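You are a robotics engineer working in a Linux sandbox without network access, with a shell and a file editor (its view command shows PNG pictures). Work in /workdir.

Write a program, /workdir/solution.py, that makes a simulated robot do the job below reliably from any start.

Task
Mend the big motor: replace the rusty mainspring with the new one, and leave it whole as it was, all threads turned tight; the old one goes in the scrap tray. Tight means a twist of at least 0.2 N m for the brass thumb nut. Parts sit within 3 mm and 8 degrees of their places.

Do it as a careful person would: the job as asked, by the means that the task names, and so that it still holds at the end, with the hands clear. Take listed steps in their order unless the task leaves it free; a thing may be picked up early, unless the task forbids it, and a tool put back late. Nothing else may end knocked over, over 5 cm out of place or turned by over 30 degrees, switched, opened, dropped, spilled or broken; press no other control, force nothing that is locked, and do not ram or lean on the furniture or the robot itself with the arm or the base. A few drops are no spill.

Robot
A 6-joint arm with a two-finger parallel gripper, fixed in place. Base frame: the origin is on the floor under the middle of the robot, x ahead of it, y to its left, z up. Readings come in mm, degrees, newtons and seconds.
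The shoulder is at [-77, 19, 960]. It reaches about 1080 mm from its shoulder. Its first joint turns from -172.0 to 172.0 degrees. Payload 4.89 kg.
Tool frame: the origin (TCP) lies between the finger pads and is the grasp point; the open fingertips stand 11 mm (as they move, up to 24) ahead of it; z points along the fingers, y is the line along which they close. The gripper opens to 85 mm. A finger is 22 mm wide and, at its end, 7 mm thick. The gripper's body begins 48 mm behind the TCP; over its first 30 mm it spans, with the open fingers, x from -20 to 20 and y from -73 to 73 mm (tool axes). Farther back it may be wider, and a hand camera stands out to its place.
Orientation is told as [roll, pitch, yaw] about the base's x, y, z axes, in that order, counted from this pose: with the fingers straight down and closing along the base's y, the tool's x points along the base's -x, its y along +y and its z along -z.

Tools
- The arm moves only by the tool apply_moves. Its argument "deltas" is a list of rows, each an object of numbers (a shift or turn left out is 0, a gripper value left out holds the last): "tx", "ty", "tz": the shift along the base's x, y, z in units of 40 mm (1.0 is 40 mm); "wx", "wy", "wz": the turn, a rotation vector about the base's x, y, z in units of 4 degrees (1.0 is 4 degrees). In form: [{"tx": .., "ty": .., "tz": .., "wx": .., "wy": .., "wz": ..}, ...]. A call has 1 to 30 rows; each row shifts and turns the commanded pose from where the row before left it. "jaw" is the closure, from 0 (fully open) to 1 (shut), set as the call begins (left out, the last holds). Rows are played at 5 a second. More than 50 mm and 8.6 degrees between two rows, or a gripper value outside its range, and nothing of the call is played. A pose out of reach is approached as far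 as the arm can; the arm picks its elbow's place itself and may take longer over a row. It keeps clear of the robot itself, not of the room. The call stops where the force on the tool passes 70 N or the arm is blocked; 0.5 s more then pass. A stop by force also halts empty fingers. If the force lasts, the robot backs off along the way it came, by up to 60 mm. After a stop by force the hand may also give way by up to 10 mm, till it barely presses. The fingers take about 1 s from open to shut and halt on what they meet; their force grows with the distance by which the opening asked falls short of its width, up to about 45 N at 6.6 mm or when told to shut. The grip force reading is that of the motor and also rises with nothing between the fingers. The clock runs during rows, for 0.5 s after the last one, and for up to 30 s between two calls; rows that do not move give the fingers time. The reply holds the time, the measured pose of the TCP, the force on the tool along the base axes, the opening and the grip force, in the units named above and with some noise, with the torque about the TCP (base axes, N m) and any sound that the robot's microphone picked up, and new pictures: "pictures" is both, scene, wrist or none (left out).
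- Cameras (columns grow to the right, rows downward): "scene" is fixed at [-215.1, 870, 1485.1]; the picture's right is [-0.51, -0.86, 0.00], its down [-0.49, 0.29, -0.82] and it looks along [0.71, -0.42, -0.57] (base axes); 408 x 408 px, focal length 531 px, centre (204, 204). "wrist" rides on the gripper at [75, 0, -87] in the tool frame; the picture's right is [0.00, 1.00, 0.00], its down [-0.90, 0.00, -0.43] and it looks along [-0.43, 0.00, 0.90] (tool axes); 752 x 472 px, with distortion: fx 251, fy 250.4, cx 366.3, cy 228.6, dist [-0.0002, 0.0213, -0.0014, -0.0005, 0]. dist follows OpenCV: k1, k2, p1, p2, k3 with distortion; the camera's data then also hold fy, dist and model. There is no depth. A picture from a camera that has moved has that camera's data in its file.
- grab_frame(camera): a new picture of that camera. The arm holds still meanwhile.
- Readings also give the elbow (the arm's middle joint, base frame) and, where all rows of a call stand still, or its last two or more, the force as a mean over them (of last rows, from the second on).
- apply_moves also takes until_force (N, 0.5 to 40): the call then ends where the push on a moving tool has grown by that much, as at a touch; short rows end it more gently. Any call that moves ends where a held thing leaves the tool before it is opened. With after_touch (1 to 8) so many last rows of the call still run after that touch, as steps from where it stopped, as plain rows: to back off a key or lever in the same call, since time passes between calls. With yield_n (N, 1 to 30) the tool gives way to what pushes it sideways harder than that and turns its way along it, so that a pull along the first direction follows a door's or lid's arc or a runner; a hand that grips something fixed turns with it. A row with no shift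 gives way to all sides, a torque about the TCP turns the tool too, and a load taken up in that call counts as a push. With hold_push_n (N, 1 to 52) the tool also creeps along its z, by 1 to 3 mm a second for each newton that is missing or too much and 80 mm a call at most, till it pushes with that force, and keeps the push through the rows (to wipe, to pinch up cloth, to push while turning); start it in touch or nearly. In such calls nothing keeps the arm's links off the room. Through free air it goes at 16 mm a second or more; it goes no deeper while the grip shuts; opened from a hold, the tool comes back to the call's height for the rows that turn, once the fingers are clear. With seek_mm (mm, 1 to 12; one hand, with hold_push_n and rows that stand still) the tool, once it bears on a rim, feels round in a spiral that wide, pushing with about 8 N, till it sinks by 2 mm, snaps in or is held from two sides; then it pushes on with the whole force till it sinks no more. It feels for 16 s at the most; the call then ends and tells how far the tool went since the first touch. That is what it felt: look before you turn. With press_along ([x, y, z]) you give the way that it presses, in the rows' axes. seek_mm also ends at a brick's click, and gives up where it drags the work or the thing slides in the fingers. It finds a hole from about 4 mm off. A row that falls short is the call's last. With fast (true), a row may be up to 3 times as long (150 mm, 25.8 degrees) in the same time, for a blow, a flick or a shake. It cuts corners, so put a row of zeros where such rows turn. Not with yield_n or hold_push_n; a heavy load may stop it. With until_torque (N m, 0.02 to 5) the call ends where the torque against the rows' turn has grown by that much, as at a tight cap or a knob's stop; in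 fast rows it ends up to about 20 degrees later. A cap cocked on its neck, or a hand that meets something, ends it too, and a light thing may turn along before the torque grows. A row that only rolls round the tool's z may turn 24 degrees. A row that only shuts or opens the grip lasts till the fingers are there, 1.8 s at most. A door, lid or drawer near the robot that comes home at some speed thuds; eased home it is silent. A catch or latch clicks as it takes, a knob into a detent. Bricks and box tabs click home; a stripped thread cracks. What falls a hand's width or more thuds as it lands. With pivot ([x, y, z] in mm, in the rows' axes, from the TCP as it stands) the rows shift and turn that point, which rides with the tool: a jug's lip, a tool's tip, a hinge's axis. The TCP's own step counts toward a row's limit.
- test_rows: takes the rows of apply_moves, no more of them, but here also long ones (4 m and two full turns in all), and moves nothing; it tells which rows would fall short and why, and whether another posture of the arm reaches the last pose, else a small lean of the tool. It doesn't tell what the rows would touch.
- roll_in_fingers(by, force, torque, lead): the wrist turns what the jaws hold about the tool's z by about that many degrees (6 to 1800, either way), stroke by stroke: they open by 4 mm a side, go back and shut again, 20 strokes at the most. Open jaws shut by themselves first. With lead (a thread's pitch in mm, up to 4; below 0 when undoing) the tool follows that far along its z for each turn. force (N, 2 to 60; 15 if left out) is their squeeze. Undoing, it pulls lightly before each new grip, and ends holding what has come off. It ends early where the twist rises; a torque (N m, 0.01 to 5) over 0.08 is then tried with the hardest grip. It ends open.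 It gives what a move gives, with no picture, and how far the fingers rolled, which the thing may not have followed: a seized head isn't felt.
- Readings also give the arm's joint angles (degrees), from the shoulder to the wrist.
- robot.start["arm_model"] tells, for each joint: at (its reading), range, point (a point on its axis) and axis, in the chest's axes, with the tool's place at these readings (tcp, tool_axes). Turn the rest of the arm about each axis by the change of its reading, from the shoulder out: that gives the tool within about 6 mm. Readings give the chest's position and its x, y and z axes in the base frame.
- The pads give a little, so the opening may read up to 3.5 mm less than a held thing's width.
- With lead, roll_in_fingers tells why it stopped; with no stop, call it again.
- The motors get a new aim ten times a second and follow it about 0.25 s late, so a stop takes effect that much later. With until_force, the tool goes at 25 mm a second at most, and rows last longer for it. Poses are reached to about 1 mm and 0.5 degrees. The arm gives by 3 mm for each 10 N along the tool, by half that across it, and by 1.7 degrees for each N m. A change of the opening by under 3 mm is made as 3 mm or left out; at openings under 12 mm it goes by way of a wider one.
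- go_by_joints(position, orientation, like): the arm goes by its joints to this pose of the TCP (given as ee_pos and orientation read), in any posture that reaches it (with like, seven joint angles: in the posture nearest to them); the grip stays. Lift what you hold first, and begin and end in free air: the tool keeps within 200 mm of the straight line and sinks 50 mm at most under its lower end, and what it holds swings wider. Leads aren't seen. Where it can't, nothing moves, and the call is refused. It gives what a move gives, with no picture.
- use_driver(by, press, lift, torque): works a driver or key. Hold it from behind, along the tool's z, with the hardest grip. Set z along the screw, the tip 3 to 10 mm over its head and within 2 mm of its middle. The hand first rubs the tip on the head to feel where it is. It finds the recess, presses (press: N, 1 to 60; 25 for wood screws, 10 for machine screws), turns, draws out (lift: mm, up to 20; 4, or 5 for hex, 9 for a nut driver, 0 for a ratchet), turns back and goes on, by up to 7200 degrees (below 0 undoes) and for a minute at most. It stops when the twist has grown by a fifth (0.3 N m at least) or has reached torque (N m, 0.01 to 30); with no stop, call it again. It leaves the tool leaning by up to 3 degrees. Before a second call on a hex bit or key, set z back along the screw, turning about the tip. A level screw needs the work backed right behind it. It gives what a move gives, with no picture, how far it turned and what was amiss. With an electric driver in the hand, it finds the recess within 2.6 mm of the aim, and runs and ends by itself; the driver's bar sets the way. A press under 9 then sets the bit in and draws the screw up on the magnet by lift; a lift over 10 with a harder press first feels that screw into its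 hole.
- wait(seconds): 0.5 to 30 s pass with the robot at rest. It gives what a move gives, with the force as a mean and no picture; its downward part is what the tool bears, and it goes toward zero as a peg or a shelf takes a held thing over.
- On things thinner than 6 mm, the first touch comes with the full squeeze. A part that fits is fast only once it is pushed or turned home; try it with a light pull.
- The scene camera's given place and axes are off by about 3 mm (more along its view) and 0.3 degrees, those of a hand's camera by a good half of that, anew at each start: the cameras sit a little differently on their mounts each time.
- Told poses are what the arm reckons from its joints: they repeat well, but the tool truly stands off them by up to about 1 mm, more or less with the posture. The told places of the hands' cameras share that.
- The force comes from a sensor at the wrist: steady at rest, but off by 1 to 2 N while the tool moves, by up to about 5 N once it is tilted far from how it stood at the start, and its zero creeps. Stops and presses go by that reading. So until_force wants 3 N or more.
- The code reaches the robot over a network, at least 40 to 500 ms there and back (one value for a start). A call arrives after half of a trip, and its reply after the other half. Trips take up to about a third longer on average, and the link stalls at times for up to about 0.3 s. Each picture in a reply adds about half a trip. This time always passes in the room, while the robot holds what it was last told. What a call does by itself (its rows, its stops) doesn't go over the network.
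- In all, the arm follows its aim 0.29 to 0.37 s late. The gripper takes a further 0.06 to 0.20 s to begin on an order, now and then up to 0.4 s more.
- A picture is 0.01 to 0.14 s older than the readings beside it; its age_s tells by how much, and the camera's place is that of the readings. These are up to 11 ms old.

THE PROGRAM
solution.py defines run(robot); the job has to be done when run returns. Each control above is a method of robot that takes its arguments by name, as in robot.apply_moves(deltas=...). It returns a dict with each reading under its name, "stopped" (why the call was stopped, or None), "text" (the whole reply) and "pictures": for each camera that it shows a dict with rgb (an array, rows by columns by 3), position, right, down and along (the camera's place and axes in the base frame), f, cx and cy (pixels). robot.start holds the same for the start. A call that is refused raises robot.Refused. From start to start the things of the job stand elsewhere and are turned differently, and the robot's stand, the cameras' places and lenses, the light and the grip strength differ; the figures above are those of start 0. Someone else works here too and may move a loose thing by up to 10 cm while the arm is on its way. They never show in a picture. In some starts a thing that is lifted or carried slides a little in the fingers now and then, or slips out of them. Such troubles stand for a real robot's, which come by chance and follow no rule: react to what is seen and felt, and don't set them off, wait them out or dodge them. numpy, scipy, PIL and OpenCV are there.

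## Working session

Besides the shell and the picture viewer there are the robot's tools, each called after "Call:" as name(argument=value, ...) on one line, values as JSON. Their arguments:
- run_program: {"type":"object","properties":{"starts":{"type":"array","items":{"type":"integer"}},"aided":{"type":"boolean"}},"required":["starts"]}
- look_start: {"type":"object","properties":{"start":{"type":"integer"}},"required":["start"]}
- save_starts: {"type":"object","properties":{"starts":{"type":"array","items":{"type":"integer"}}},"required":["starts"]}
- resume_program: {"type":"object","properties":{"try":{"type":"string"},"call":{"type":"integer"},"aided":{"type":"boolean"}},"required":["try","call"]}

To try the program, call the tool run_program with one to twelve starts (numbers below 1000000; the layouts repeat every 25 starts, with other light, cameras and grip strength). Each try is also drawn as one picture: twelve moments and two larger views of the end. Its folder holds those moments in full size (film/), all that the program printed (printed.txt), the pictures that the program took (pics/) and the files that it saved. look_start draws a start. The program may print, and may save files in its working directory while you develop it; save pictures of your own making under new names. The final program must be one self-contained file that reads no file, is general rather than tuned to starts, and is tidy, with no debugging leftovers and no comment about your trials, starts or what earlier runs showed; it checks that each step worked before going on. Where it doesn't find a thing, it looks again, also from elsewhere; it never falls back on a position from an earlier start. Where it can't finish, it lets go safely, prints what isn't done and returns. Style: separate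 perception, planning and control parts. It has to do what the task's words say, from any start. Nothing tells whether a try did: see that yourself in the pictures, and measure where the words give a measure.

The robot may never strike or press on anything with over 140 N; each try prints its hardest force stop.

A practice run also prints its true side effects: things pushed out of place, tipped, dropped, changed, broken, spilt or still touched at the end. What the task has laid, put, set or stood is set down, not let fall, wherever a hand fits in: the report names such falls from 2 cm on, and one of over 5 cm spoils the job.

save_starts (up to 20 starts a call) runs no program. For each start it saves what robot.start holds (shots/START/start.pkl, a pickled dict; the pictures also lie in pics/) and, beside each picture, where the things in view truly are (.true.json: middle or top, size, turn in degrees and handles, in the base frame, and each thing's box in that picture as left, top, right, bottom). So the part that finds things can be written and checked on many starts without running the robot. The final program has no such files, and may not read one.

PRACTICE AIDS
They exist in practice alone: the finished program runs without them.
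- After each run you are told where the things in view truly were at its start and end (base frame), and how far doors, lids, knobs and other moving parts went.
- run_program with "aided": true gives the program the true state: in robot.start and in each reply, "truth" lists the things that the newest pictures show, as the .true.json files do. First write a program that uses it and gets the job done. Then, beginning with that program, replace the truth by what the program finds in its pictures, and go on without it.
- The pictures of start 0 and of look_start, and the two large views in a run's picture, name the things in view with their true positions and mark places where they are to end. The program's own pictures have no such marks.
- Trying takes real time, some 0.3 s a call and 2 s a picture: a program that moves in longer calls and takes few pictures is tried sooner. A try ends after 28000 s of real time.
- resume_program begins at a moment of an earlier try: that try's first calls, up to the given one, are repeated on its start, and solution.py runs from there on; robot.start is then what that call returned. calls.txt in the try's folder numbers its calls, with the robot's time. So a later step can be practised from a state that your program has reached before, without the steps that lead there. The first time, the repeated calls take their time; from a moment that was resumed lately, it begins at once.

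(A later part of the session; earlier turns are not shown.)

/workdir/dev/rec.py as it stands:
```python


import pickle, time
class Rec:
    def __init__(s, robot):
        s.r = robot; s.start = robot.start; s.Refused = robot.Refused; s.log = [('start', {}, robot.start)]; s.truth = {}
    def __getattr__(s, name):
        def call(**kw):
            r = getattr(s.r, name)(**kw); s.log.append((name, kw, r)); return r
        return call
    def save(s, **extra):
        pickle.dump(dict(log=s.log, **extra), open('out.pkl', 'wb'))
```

```bash
cd /workdir && ls && wc -l src/*.py dev/*.py && cat build.sh
```

```text
__pycache__
build.sh
crop.py
dev
ed.py
exp.py
lib0.py
mkset.py
mount0.npy
o1
o2
pics
runs
set.pkl
shots
solution.py
src
src_018
start0
sum.sh
t1.py
t2.py
t3.py
t4.py
t5.py
t6.py
t7.py
t8.py
tmap.py
tools.py
vis0.py
  172 src/a_parts.py
  462 src/b_see.py
  284 src/c_plan.py
  156 src/d_arm.py
  513 src/e_job.py
   12 dev/rec.py
   25 dev/survey.py
   66 dev/trace.py
 1690 total
#!/bin/bash
cd /workdir; cat src/[a-e]_*.py > solution.py
if [ -n "$1" ]; then cat dev/rec.py >> solution.py; for f in "$@"; do cat dev/$f.py >> solution.py; done; fi
python3 -m py_compile solution.py
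```

```bash
cd /workdir && cat src/a_parts.py
```

```text
"""Mend the big clockwork motor: strip it, swap the mainspring, and build it up again.

Lengths are in mm and angles in degrees. The file has five parts: the things of the job, perception,
planning, control, and the job itself. The motor's own frame lies on the bench under its middle, with
its first axis along the top plate, pointing away from the winding knob.
"""
from dataclasses import dataclass, replace

import cv2
import numpy as np
from scipy import ndimage
from scipy.optimize import least_squares, minimize
from scipy.signal import fftconvolve
from scipy.spatial.transform import Rotation

UP = np.array([0.0, 0.0, 1.0])


class Trouble(Exception):
    """A step did not work out."""


class Dropped(Trouble):
    """The fingers lost a part, at about this place."""

    def __init__(self, part, place):
        super().__init__(f"the {part.name} slipped out of the fingers")
        self.part, self.place = part, place


def heading(yaw):
    return np.array([np.cos(np.radians(yaw)), np.sin(np.radians(yaw)), 0.0])


def bearing(vector):
    return float(np.degrees(np.arctan2(vector[1], vector[0])))


def wrap(angle, period=360.0):
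    return (angle + period / 2) % period - period / 2


def flat(vector):
    return float(np.hypot(vector[0], vector[1]))


def at_height(point, z):
    return np.array([point[0], point[1], z], float)


def unit(vector):
    return vector / max(np.linalg.norm(vector), 1e-9)


def turn(axis, angle):
    return Rotation.from_euler(axis, angle, degrees=True).as_matrix()


@dataclass(frozen=True, eq=False)
class Place:
    """Where an upright thing stands: the middle of its foot, and its turn about the vertical."""
    foot: np.ndarray
    yaw: float = 0.0

    def point(self, along=0.0, across=0.0, up=0.0):
        return self.foot + along * heading(self.yaw) + across * heading(self.yaw + 90) + up * UP


@dataclass(frozen=True, eq=False)
class Lie:
    """How a round thing lies, upright or not: its middle, and its axis from foot to top."""
    middle: np.ndarray
    axis: np.ndarray

    @property
    def tilt(self):
        return float(np.degrees(np.arctan2(flat(self.axis), self.axis[2])))


# ======================================================================================================
# The things of the job
# ======================================================================================================

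@dataclass(frozen=True, eq=False)
class Edge:
    """A level edge of a thing: its height over the foot, and points on it with their outward normals."""
    height: float
    points: np.ndarray
    normals: np.ndarray
    weight: float = 1.0
    blur: float = 0.0
    near_side: bool = False


def circles(height, radius, centres=((0.0, 0.0),), **details):
    angles = np.linspace(0, 2 * np.pi, int(24 * radius) + 24, endpoint=False)
    ring = np.column_stack([np.cos(angles), np.sin(angles)])
    points = np.concatenate([np.asarray(centre) + radius * ring for centre in centres])
    return Edge(height, points, np.tile(ring, (len(centres), 1)), **details)


def sides(height, axis, distance, stretch, **details):
    """Two straight edges that face along an axis at that distance, each stretch mirrored about the axis."""
    steps = np.arange(*stretch, 0.25)
    points = np.array([(side * distance, end * step) for side in (-1, 1) for end in (-1, 1) for step in steps])
    normals = np.sign(points) * (1, 0)
    order = [axis, 1 - axis]
    return Edge(height, points[:, order], normals[:, order], **details)


@dataclass(frozen=True, eq=False)
class Part:
    """A part that comes off the motor. Heights are counted from its own foot unless they say otherwise."""
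    name: str
    edges: tuple
    clear_score: float   # how well its edges fit at the least when it is in plain view
    colour: str
    steps: tuple         # of a round part: radius, bottom and top of each cylinder that it is made of
    radius: float        # of the room that it takes on the bench
    height: float
    width: float         # between the fingers
    tips: float          # height of the fingertips in the grasp
    along: float         # its place in the motor's frame ...
    seat: float          # ... the height of its foot there, over the bench ...
    entries: tuple       # ... the heights at which its foot meets the tip of a post ...
    drive: float = 0.0   # ... and how far it must be screwed or pressed down from where it comes to rest


ARBOR, PIN, STUD, BORE = -24.0, 12.5, 63.5, 3.1
MOTOR_SIZE = (170.0, 104.0)
PLATE_SIZE, PLATE_TOP = (152.0, 50.8), 58.0
PLATE_HOLES = np.array([[(i - 5.5) * 12.7, (j - 1.5) * 12.7] for i in range(12) for j in range(4)])
TRAY_SIZE, TRAY_FLOOR, TRAY_HEIGHT = (115.0, 100.0), 4.0, 24.0

HOLE = (circles(0.0, 2.05),)
BASE = (sides(9.0, 0, 84.7, (36, 48)), sides(9.0, 1, 51.7, (0, 80)))
PLATE_KEY = (circles(11.8, 3.2, [(ARBOR, 0)]), circles(11.8, 2.8, [(PIN, 0)]))

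KNOB = Part("winding knob", (circles(17.4, 14.0), circles(0.0, 14.4, weight=0.5, blur=0.5, near_side=True)),
            0.55, "black", ((14.4, 0.0, 17.6),), radius=15.0, height=19.2, width=30.0, tips=3.0,
            along=ARBOR, seat=62.0, entries=(76.0,), drive=3.0)
NUTS = tuple(Part(name, (circles(12.9, 11.9, blur=0.5), circles(12.9, 3.2)),
                  0.48, "brass", ((12.1, 0.0, 12.9),), radius=12.5, height=12.9, width=24.8, tips=2.0,
                  along=along, seat=58.0, entries=(67.0,), drive=6.0)
             for name, along in (("first thumb nut", -STUD), ("second thumb nut", STUD)))
PLATE = Part("top plate", (circles(11.8, 2.05, PLATE_HOLES), sides(12.0, 0, 76.0, (0, 23), weight=0.25),
                           sides(12.0, 1, 25.4, (0, 74), weight=0.25)),
             0.5, "green", (), radius=80.0, height=12.0, width=50.7, tips=1.5,
             along=0.0, seat=46.0, entries=(66.0, 57.0))
RATCHET = Part("ratchet wheel", (circles(18.9, 8.0), circles(19.7, 3.5)),
               0.48, "steel", ((13.0, 0.0, 5.8), (7.9, 5.8, 19.4)), radius=14.0, height=19.7, width=16.0, tips=8.0,
               along=ARBOR, seat=33.7, entries=(76.0,))
WHEEL = Part("train wheel", (circles(36.9, 7.0, weight=0.5), circles(37.7, 2.95), circles(23.5, 20.4, blur=0.7)),
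             0.45, "brass", ((7.5, 0.0, 19.8), (20.8, 19.8, 23.0), (6.9, 23.0, 37.3)), radius=21.5, height=37.7, width=13.9, tips=24.5,
             along=PIN, seat=15.7, entries=(62.0,))
OLD_SPRING = Part("rusty mainspring", (circles(18.0, 25.6), circles(18.0, 5.2), circles(18.0, 3.1)),
                  0.55, "rust", ((29.0, 0.0, 3.5), (25.8, 3.5, 18.0)), radius=30.0, height=18.2, width=52.0, tips=5.0,
                  along=ARBOR, seat=15.7, entries=(76.0,))
NEW_SPRING = replace(OLD_SPRING, name="new mainspring", clear_score=0.62, colour="blue",
                     edges=(circles(18.1, 24.4), circles(17.5, 6.1), circles(18.1, 3.5)))
STACK = (KNOB, *NUTS, PLATE, RATCHET, WHEEL)    # what has to come off to get at the mainspring, in that order


def footprint(part):
    return PLATE_SIZE if part is PLATE else part.radius


def underside(part, lie):
    """The height of a round part's lowest point."""
    return lie.middle[2] + min((z - part.height / 2) * lie.axis[2] - radius * flat(lie.axis)
                               for radius, *ends in part.steps for z in ends)
```

```bash
cd /workdir && cat src/b_see.py
```

```text
# ======================================================================================================
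# Perception
# ======================================================================================================

FINGER_ROW = 262    # above this row the hand camera's picture is free of the fingers


class View:
    """A picture with its camera. The mount is the camera's true shift and turn from its told place."""

    def __init__(self, picture, mount=(0, 0, 0, 0, 0, 0)):
        self.rgb = picture["rgb"]
        self.told_origin = np.asarray(picture["position"], float)
        self.told_axes = np.column_stack([picture["right"], picture["down"], picture["along"]])
        self.focal = np.array([picture["f"], picture.get("fy", picture["f"])])
        self.centre = np.array([picture["cx"], picture["cy"]])
        self.distortion = np.asarray(picture.get("dist", np.zeros(5)), float)
        self.remount(mount)

    def remount(self, mount):
        self.origin = self.told_origin + self.told_axes @ mount[:3]
        self.axes = self.told_axes @ Rotation.from_rotvec(mount[3:6], degrees=True).as_matrix()

    def project(self, points):
        local = (np.asarray(points, float) - self.origin) @ self.axes
        depth = np.maximum(local[..., 2], 1.0)
        x, y = local[..., 0] / depth, local[..., 1] / depth
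        k1, k2, p1, p2, k3 = self.distortion
        r2 = np.minimum(x * x + y * y, 9.0)
        gain = 1 + r2 * (k1 + r2 * (k2 + r2 * k3))
        bent = np.stack([x * gain + 2 * p1 * x * y + p2 * (r2 + 2 * x * x),
                         y * gain + 2 * p2 * x * y + p1 * (r2 + 2 * y * y)], -1)
        return bent * self.focal + self.centre

    def pixel_size(self, point):
        return float((point - self.origin) @ self.axes[:, 2] / self.focal[0])

    def behind(self, point, z):
        """Where the line of sight through a point meets this height."""
        return self.origin + (point - self.origin) * (z - self.origin[2]) / (point[2] - self.origin[2])

    def plan_view(self, grid, last_row=None):
        """The picture laid onto a level grid, and the cells that it shows above the given row."""
        pixels = self.project(grid.points()).astype(np.float32)
        rows, columns = self.rgb.shape[:2]
        shown = ((pixels >= 1) & (pixels <= (columns - 2, (last_row or rows) - 2))).all(-1)
        image = cv2.remap(self.rgb, pixels[..., 0], pixels[..., 1], cv2.INTER_CUBIC,
                          borderMode=cv2.BORDER_REPLICATE)
        return image.astype(np.float32), shown


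@dataclass(frozen=True, eq=False)
class Grid:
    """Square cells on a level plane; half counts the cells from the middle to each side."""
    middle: np.ndarray
    half: int
    cell: float

    def point(self, column, row):
        column, row = np.broadcast_arrays(column, row)
        return self.middle + self.cell * np.stack([column - self.half, row - self.half, 0 * row], -1)

    def points(self):
        cells = np.arange(2 * self.half + 1)
        return self.point(cells[None, :], cells[:, None])

    def cells(self, points):
        return (np.asarray(points)[..., :2] - self.middle[:2]) / self.cell + self.half

    def covered(self, place, size):
        """The cells under a thing: size is its length and width, or the radius of a round one."""
        local = (self.points() - place.foot)[..., :2] @ turn("z", place.yaw)[:2, :2]
        if np.ndim(size):
            return (np.abs(local) <= np.divide(size, 2)).all(-1)
        return np.linalg.norm(local, axis=-1) <= size


# ---- Edges -------------------------------------------------------------------------------------------

def edge_directions(image, sigma):
    """Each cell's edge normal as a complex number of twice its angle, near unit size on a clear edge."""
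    smooth = cv2.GaussianBlur(np.sqrt(image + 4), (0, 0), sigma)
    slope = (cv2.Sobel(smooth, cv2.CV_32F, 1, 0) + 1j * cv2.Sobel(smooth, cv2.CV_32F, 0, 1)) * (sigma / 8)
    doubled = (slope * slope).sum(-1)
    size = np.abs(doubled)
    return doubled / ((size + 0.03) ** 0.75 * (size + 1.0) ** 0.25)


def stamp(points, normals, half):
    """A kernel that sums how well edge directions agree with these normals at these offsets, in cells."""
    kernel = np.zeros((2 * half + 1, 2 * half + 1), np.complex64)
    values = agreement_weights(normals)
    corner, share = np.divmod(points + half, 1.0)
    for step in ((0, 0), (0, 1), (1, 0), (1, 1)):
        columns, rows = (corner + step).astype(int).T
        np.add.at(kernel, (rows, columns), values * np.where(step, share, 1 - share).prod(1))
    return kernel[::-1, ::-1]


def agreement_weights(normals):
    """Each normal counts by its length."""
    lengths = np.hypot(*normals.T) + 1e-9
    return (normals[:, 0] - 1j * normals[:, 1]) ** 2 / lengths / lengths.sum()


def edge_template(edge, yaw, to_camera, grid):
    rotation = turn("z", yaw)[:2, :2]
    points, normals = edge.points @ rotation.T, edge.normals @ rotation.T
    if edge.near_side:
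        facing = normals @ to_camera[:2] >= 0.3 * flat(to_camera)
        points, normals = points[facing], normals[facing]
    return stamp(points / grid.cell, normals, grid.half)


def edge_scorer(view, edges, grid, last_row=None):
    """A function of the yaw that tells how well the edges fit (0 to 1) with the foot in each cell."""
    layers = []
    for edge in edges:
        layer = Grid(grid.middle + edge.height * UP, int(np.hypot(*edge.points.T).max() / grid.cell) + 4, grid.cell)
        image, shown = view.plan_view(replace(layer, half=layer.half + grid.half), last_row)
        sigma = np.hypot(0.7 * max(view.pixel_size(layer.middle), grid.cell), edge.blur) / grid.cell
        layers.append((edge, layer, edge_directions(image, sigma) * shown))

    def scores(yaw):
        fits = [fftconvolve(directions, edge_template(edge, yaw, view.origin - layer.middle, layer), "valid").real
                for edge, layer, directions in layers]
        return np.average(fits, axis=0, weights=[edge.weight for edge in edges])

    return scores


def vertex(before, at, after):
    """Where the parabola through three evenly spaced values peaks, from the middle one."""
    bend = before - 2 * at + after
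    return float(np.clip(0.5 * (before - after) / bend, -1, 1)) if bend < 0 else 0.0


def summit(scores, grid):
    row, column = np.unravel_index(np.argmax(scores), scores.shape)
    if not (0 < row < 2 * grid.half and 0 < column < 2 * grid.half):
        return grid.point(column, row), 0.0
    point = grid.point(column + vertex(*scores[row, column - 1:column + 2]),
                       row + vertex(*scores[row - 1:row + 2, column]))
    return point, float(scores[row, column])


def match(view, edges, place, search, cell=0.25, swing=0.0, last_row=None):
    """The place near the given one at which the edges fit best, and how well they do."""
    grid = Grid(place.foot, int(search / cell) + 1, cell)
    scorer = edge_scorer(view, edges, grid, last_row)
    step = 1.2 * cell
    yaws = place.yaw + step * np.arange(-np.ceil(swing / step), np.ceil(swing / step) + 1)
    fits = [summit(scorer(yaw), grid) for yaw in yaws]
    scores = [score for _, score in fits]
    best = int(np.argmax(scores))
    if not 0 < best < len(yaws) - 1:
        return Place(fits[best][0], yaws[best]), scores[best]
    yaw = yaws[best] + step * vertex(*scores[best - 1:best + 2])
    foot, score = summit(scorer(yaw), grid)
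    return Place(foot, yaw), score


# ---- Colours -----------------------------------------------------------------------------------------

def tint(image, sigma=0.8):
    """Red and blue against green, and the brightness, all as logarithms."""
    red, green, blue = np.moveaxis(np.log(np.maximum(cv2.GaussianBlur(image, (0, 0), sigma), 0) + 6), -1, 0)
    return np.stack([red - green, blue - green, green], -1)


def tint_around(view, point, inner, outer):
    """The middling tint in a level ring around a point."""
    grid = Grid(point, 24, outer / 24)
    distance = np.linalg.norm(grid.points() - point, axis=-1)
    return np.median(tint(view.plan_view(grid)[0])[(distance >= inner) & (distance <= outer)], axis=0)


def disc(diameter):
    return cv2.getStructuringElement(cv2.MORPH_ELLIPSE, (int(diameter) | 1,) * 2)


def patches(view, colour, grid, size, last_row=None, tolerance=1.0):
    """Green or red patches that are about as large as the given box, the best fitting first."""
    image, shown = view.plan_view(grid, last_row)
    red, blue, _ = np.moveaxis(tint(image), -1, 0)
    mask = (red < -0.1) & (blue < 0.03) if colour == "green" else (red > 0.45) & (blue > -0.3)
    mask = cv2.morphologyEx((mask & shown).astype(np.uint8), cv2.MORPH_OPEN, disc(3))
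    mask = cv2.morphologyEx(mask, cv2.MORPH_CLOSE, disc(12 / grid.cell))
    found = []
    for outline in cv2.findContours(mask, cv2.RETR_EXTERNAL, cv2.CHAIN_APPROX_SIMPLE)[0]:
        middle, box, angle = cv2.minAreaRect(outline)
        misfit = np.abs(np.log((np.sort(box)[::-1] + 1) * grid.cell / size)).sum()
        if misfit < tolerance:
            found.append((misfit, Place(grid.point(*middle), angle + (90 if box[1] > box[0] else 0))))
    return [place for _, place in sorted(found, key=lambda item: item[0])]


def has_colour(view, part, place):
    """Whether the top of a part in that place would show the right colour."""
    red, blue, light = tint_around(view, place.point(up=part.height), 4, min(part.width / 2 - 1, 22))
    if part.colour == "black":
        return light < np.log(np.median(view.rgb[:FINGER_ROW, :, 1]) + 6) - 0.25 and blue > -0.25
    if part.colour == "steel":
        return red - blue < 0.4
    if part.colour == "blue":
        return blue > red
    if part.colour == "rust":
        return red > blue + 0.15
    return True


# ---- The bench ---------------------------------------------------------------------------------------

def bare_bench(view, grid):
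    """The cells in which the picture shows nothing but the bench, and the cells that it shows at all.

    A wooden floor may have nearly the bench's colour, so any sharp change of colour counts as not bare.
    """
    image, shown = view.plan_view(grid, FINGER_ROW)
    tints = tint(cv2.morphologyEx(image, cv2.MORPH_CLOSE, disc(10 / grid.cell)), 3.0 / grid.cell)
    near = shown & (np.linalg.norm(grid.points()[..., :2] - view.origin[:2], axis=-1) < 260)
    bright = near & (tints[..., 2] >= np.median(tints[near][:, 2]))
    red, blue, light = np.moveaxis(tints - np.median(tints[bright], axis=0), -1, 0)
    like = (red / 0.2) ** 2 + (blue / 0.3) ** 2 + (np.minimum(light, 0) / 0.7) ** 2 < 1
    change = np.hypot(*np.gradient(red - blue, grid.cell))
    lines, count = ndimage.label(change > 0.016, np.ones((3, 3)))
    sharp = np.r_[False, ndimage.maximum(change, lines, np.arange(1, count + 1)) > 0.03]
    return like & ~sharp[lines] & shown, shown


def bench_edges(bare, seen, grid):
    """The long straight borders of the bare cells, each as its outward normal and its offset along that."""
    border = bare & ndimage.binary_dilation(seen & ~bare)
    lines = cv2.HoughLines(border.astype(np.uint8), 2, np.radians(0.5), int(330 / grid.cell))
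    edges = []
    for distance, angle in [] if lines is None else lines[:, 0]:
        normal = np.array([np.cos(angle), np.sin(angle)])
        away = (distance - grid.half * normal.sum()) * grid.cell
        normal *= np.sign(away)
        if abs(away) > 90 and all(normal @ other < 0.9 for other, _ in edges):
            edges.append((normal, normal @ grid.middle[:2] + abs(away)))
    return edges


def sight_tray(view, around, tolerance=1.0):
    """The scrap tray's place, if the picture shows a red patch of its size."""
    for patch in patches(view, "red", Grid(around + TRAY_HEIGHT * UP, 330, 1.5), TRAY_SIZE, FINGER_ROW, tolerance):
        return Place(at_height(patch.foot, around[2]), patch.yaw)
    return None


# ---- Loose parts -------------------------------------------------------------------------------------

def fit_plate(view, guess):
    """The top plate's place and score. Its holes repeat, so the fit moves on while a neighbour is better."""
    for _ in range(10):
        before, (guess, _) = guess, match(view, PLATE.edges, guess, 20.0, cell=0.6, swing=5.0)
        if flat(guess.foot - before.foot) < 6:
            break
    return match(view, PLATE.edges, guess, 1.5, cell=0.25, swing=0.9)


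def sight_part(view, part, guess, search, between_fingers=False):
    """The part's place, if it is seen upright near the guess."""
    place, score = fit_plate(view, guess) if part is PLATE else match(view, part.edges, guess, search)
    if between_fingers:
        return place if score > 0.6 * part.clear_score else None
    return place if score > part.clear_score and has_colour(view, part, place) else None


def plate_way_round(view, place):
    """The top plate's place, turned end for end if its holes for the arbor and the pin say so."""
    ends = [place, Place(place.foot, place.yaw + 180)]
    return max(ends, key=lambda end: match(view, PLATE_KEY, end, 0.8)[1])


def likely_places(view, part, grid):
    """Where in a wide view the part may stand, the likeliest place first."""
    if part is PLATE:
        found = patches(view, "green", replace(grid, middle=grid.middle + part.height * UP), PLATE_SIZE)
        return [Place(patch.foot - part.height * UP, patch.yaw) for patch in found]
    scores = edge_scorer(view, part.edges, grid, FINGER_ROW)(0.0)
    peaks = (scores == ndimage.maximum_filter(scores, int(20 / grid.cell))) & (scores > 0.45 * part.clear_score)
    found = [Place(grid.point(column, row)) for row, column in np.argwhere(peaks)[np.argsort(-scores[peaks])]]
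    return [place for place in found if has_colour(view, part, place)]


# ---- Parts that have fallen --------------------------------------------------------------------------

def new_things(before, after, grid, known):
    """Points at which two views from one pose differ, other than by the known (part, place) pairs."""
    (old, shown), (new, _) = before.plan_view(grid), after.plan_view(grid)
    changed = shown & (np.linalg.norm((tint(new, 1.0) - tint(old, 1.0)) / (0.1, 0.2, 0.7), axis=-1) > 1)
    for part, place in known:
        for height in np.linspace(0, part.height, 3):
            cast = Place(after.behind(place.point(up=height), grid.middle[2]), place.yaw)
            changed &= ~grid.covered(cast, np.add(footprint(part), 5))
    changed = cv2.morphologyEx(changed.astype(np.uint8), cv2.MORPH_OPEN, disc(6 / grid.cell))
    changed = cv2.morphologyEx(changed, cv2.MORPH_CLOSE, disc(12 / grid.cell))
    _, _, boxes, middles = cv2.connectedComponentsWithStats(changed)
    return [grid.point(*middle) for middle, box in zip(middles[1:], boxes[1:]) if 80 < box[4] * grid.cell ** 2 < 6000]


def outline(part, slant):
    """The edges of a round part that show to an eye on its y side, at this angle from its axis (radians).

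    They come as points a millimetre apart, counted from the part's middle, and their directions.
    """
    points, directions = [], []
    rims = [(radius, z) for radius, *ends in part.steps for z in ends]
    for radius, z in rims + [(BORE, 0.0), (BORE, part.steps[-1][2])]:
        angles = np.arange(0, 2 * np.pi, 1 / radius)
        points += [np.column_stack([radius * np.cos(angles), radius * np.sin(angles), z + 0 * angles])]
        directions += [np.column_stack([-np.sin(angles), np.cos(angles), 0 * angles])]
    flanks = [(side * radius, 0, z) for radius, bottom, top in part.steps for side in (-1, 1)
              for z in np.arange(bottom + 0.5, top)]
    points, directions = np.concatenate(points + [flanks]), np.concatenate(directions + [[UP] * len(flanks)])
    x, y, z = points.T
    sine, cosine = np.sin(slant) + 1e-6, np.cos(slant) + 1e-6
    hidden = np.zeros(len(points), bool)
    for radius, bottom, top in part.steps:
        enter, leave = np.sort([(bottom + 0.2 - z) / cosine, (top - 0.2 - z) / cosine], axis=0)
        nearest = np.clip(-y / sine, np.maximum(enter, 0), leave)
        hidden |= (leave > 0) & (np.hypot(x, y + nearest * sine) < radius - 0.2)
    return points[~hidden] - part.height / 2 * UP, directions[~hidden]


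def drawn_outline(view, part, lie):
    """The pixels and normals of a round part's edges in a view."""
    to_eye = unit(view.origin - lie.middle)
    side = unit(np.cross(to_eye + 1e-6, lie.axis))
    axes = np.array([side, np.cross(lie.axis, side), lie.axis])
    points, directions = outline(part, np.arccos(np.clip(to_eye @ lie.axis, -1, 1)))
    pixels = view.project(lie.middle + points @ axes)
    along = view.project(lie.middle + (points + 0.1 * directions) @ axes) - pixels
    return pixels, along[:, ::-1] * (1, -1)


def sphere_points(count):
    heights = 1 - (2 * np.arange(count) + 1) / count
    angles = np.arange(count) * np.pi * (3 - np.sqrt(5))
    return np.column_stack([np.sqrt(1 - heights ** 2) * np.cos(angles), np.sqrt(1 - heights ** 2) * np.sin(angles), heights])


def rough_lies(views, part, middles):
    """For each direction of the part's axis, the best of the given middles: (score, lie) pairs."""
    around, windows = middles.mean(0), []
    for view in views:
        centre = view.project(around)
        offsets = np.round(view.project(middles) - centre).astype(int)
        reach = np.abs(offsets).max()
        half = int(1.6 * np.hypot(part.radius, part.height / 2) / view.pixel_size(around)) + 3
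        crop = cv2.getRectSubPix(view.rgb, (2 * (reach + half) + 1,) * 2, tuple(centre), patchType=cv2.CV_32F)
        windows.append((view, centre, half, edge_directions(crop, 1.5), tuple((offsets + reach).T[::-1])))
    found = []
    for axis in sphere_points(360):
        scores = 0
        for view, centre, half, directions, cells in windows:
            pixels, normals = drawn_outline(view, part, Lie(around, axis))
            scores += fftconvolve(directions, stamp(pixels - centre, normals, half), "valid").real[cells]
        found.append((scores.max(), Lie(middles[np.argmax(scores)], axis)))
    return found


def refine_lie(views, fields, part, rough):
    """The lie near a rough one at which the part's outline fits all views best: a (score, lie) pair."""
    across = np.linalg.svd(rough.axis[None])[2][1:]

    def lie_for(state):
        return Lie(rough.middle + state[:3], unit(rough.axis + state[3:] @ across / 15))

    def misfit(state):
        total = 0.0
        for view, field in zip(views, fields):
            pixels, normals = drawn_outline(view, part, lie_for(state))
            total -= (ndimage.map_coordinates(field, pixels.T[::-1], order=1) @ agreement_weights(normals)).real
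        return total / len(views)

    simplex = np.vstack([np.zeros(5), 1.2 * np.eye(5)])
    best = minimize(misfit, np.zeros(5), method="Nelder-Mead",
                    options={"initial_simplex": simplex, "xatol": 0.1, "fatol": 0.002})
    return -best.fun, lie_for(best.x)


def sight_lie(views, part, line):
    """How a round part lies, if the views show it near a line, given as points from the bench upward."""
    span = np.arange(-1, 1.01, 0.05) * (10 + 0.6 * part.radius)
    shifts = np.array([(x, y, 0) for x in span for y in span])
    rough = [found for layer in np.array_split(line, 3)
             for found in rough_lies(views, part, (layer[:, None] + shifts).reshape(-1, 3))]
    starts = []
    for _, lie in sorted(rough, key=lambda found: -found[0]):
        if len(starts) < 8 and all(lie.axis @ other.axis < 0.95 for other in starts):
            starts.append(lie)
    fields = [edge_directions(view.rgb.astype(np.float32), 0.9) for view in views]
    score, lie = max((refine_lie(views, fields, part, start) for start in starts), key=lambda found: found[0])
    return lie if score > 0.36 else None


# ---- The motor and the camera's mount ----------------------------------------------------------------

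def sight_motor(view, guess):
    """The whole motor's place from one view above it, if its top plate is seen near the guess."""
    top = Place(guess.point(up=PLATE_TOP), guess.yaw)
    for patch in patches(view, "green", Grid(top.foot, 160, 1.0), PLATE_SIZE) + [top]:
        start = Place(patch.foot - PLATE.height * UP, patch.yaw)
        plate, score = match(view, PLATE.edges, start, 22.0, cell=0.7, swing=10.0)
        if score > 0.25:
            ends = [Place(plate.foot - PLATE.seat * UP, plate.yaw + half_turn) for half_turn in (0, 180)]
            knobs = [match(view, KNOB.edges, Place(end.point(ARBOR, 0, KNOB.seat)), 4.0)[1] for end in ends]
            return ends[int(np.argmax(knobs))]
    return None


def sight_base(view, guess):
    """The place of the motor's base from a view straight above it, whatever parts are on it."""
    for search, swing in ((5.0, 2.0), (110.0, 30.0)):
        rough, _ = match(view, BASE, guess, search, cell=0.6 + search / 100, swing=swing)
        place, score = match(view, BASE, rough, 1.5, cell=0.25, swing=0.9)
        if score > 0.35:
            return place
    return None


def fit_mount(views, motor):
    """The hand camera's mount and the motor's place that best explain the top plate's holes.

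    Upright views cannot tell the camera's height on the hand from the bench's, so it is left as told.
    """
    holes = [hole for hole in PLATE_HOLES
             if np.hypot(abs(hole[0]) - STUD, hole[1]) > 15 and np.hypot(hole[0] - ARBOR, hole[1]) > 18]
    along_hand = UP @ views[0].told_axes

    def hole_points(state):
        place = Place(state[6:9], state[9])
        return np.array([place.point(*hole, PLATE_TOP - 0.2) for hole in holes])

    def misses(state, seen):
        points = hole_points(state)
        for view in views:
            view.remount(state)
        return np.concatenate([view.project(points[found]) - pixels for view, (found, pixels) in zip(views, seen)])

    def costs(state, seen, scale):
        miss = misses(state, seen)
        tempered = miss / (1 + (miss ** 2).sum(1, keepdims=True) / scale ** 2) ** 0.4
        return np.r_[tempered.ravel(), state[:3] / 5, state[3:6] / 0.2, 10 * state[:3] @ along_hand]

    state = np.r_[np.zeros(6), motor.foot, motor.yaw]
    for search in (5.0, 2.0, 1.2):
        seen = []
        for view in views:
            view.remount(state)
            fits = [match(view, HOLE, Place(point), search, cell=0.2) for point in hole_points(state)]
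            found = [i for i, (_, score) in enumerate(fits) if score > 0.3]
            seen.append((found, view.project(np.reshape([fits[i][0].foot for i in found], (-1, 3)))))
        state = least_squares(costs, state, args=(seen, 0.4 * search)).x
    if np.sum(np.hypot(*misses(state, seen).T) < 0.7) < 10 * len(views):
        raise Trouble("the top plate's holes were not seen clearly")
    return state[:6], Place(state[6:9], state[9])
```

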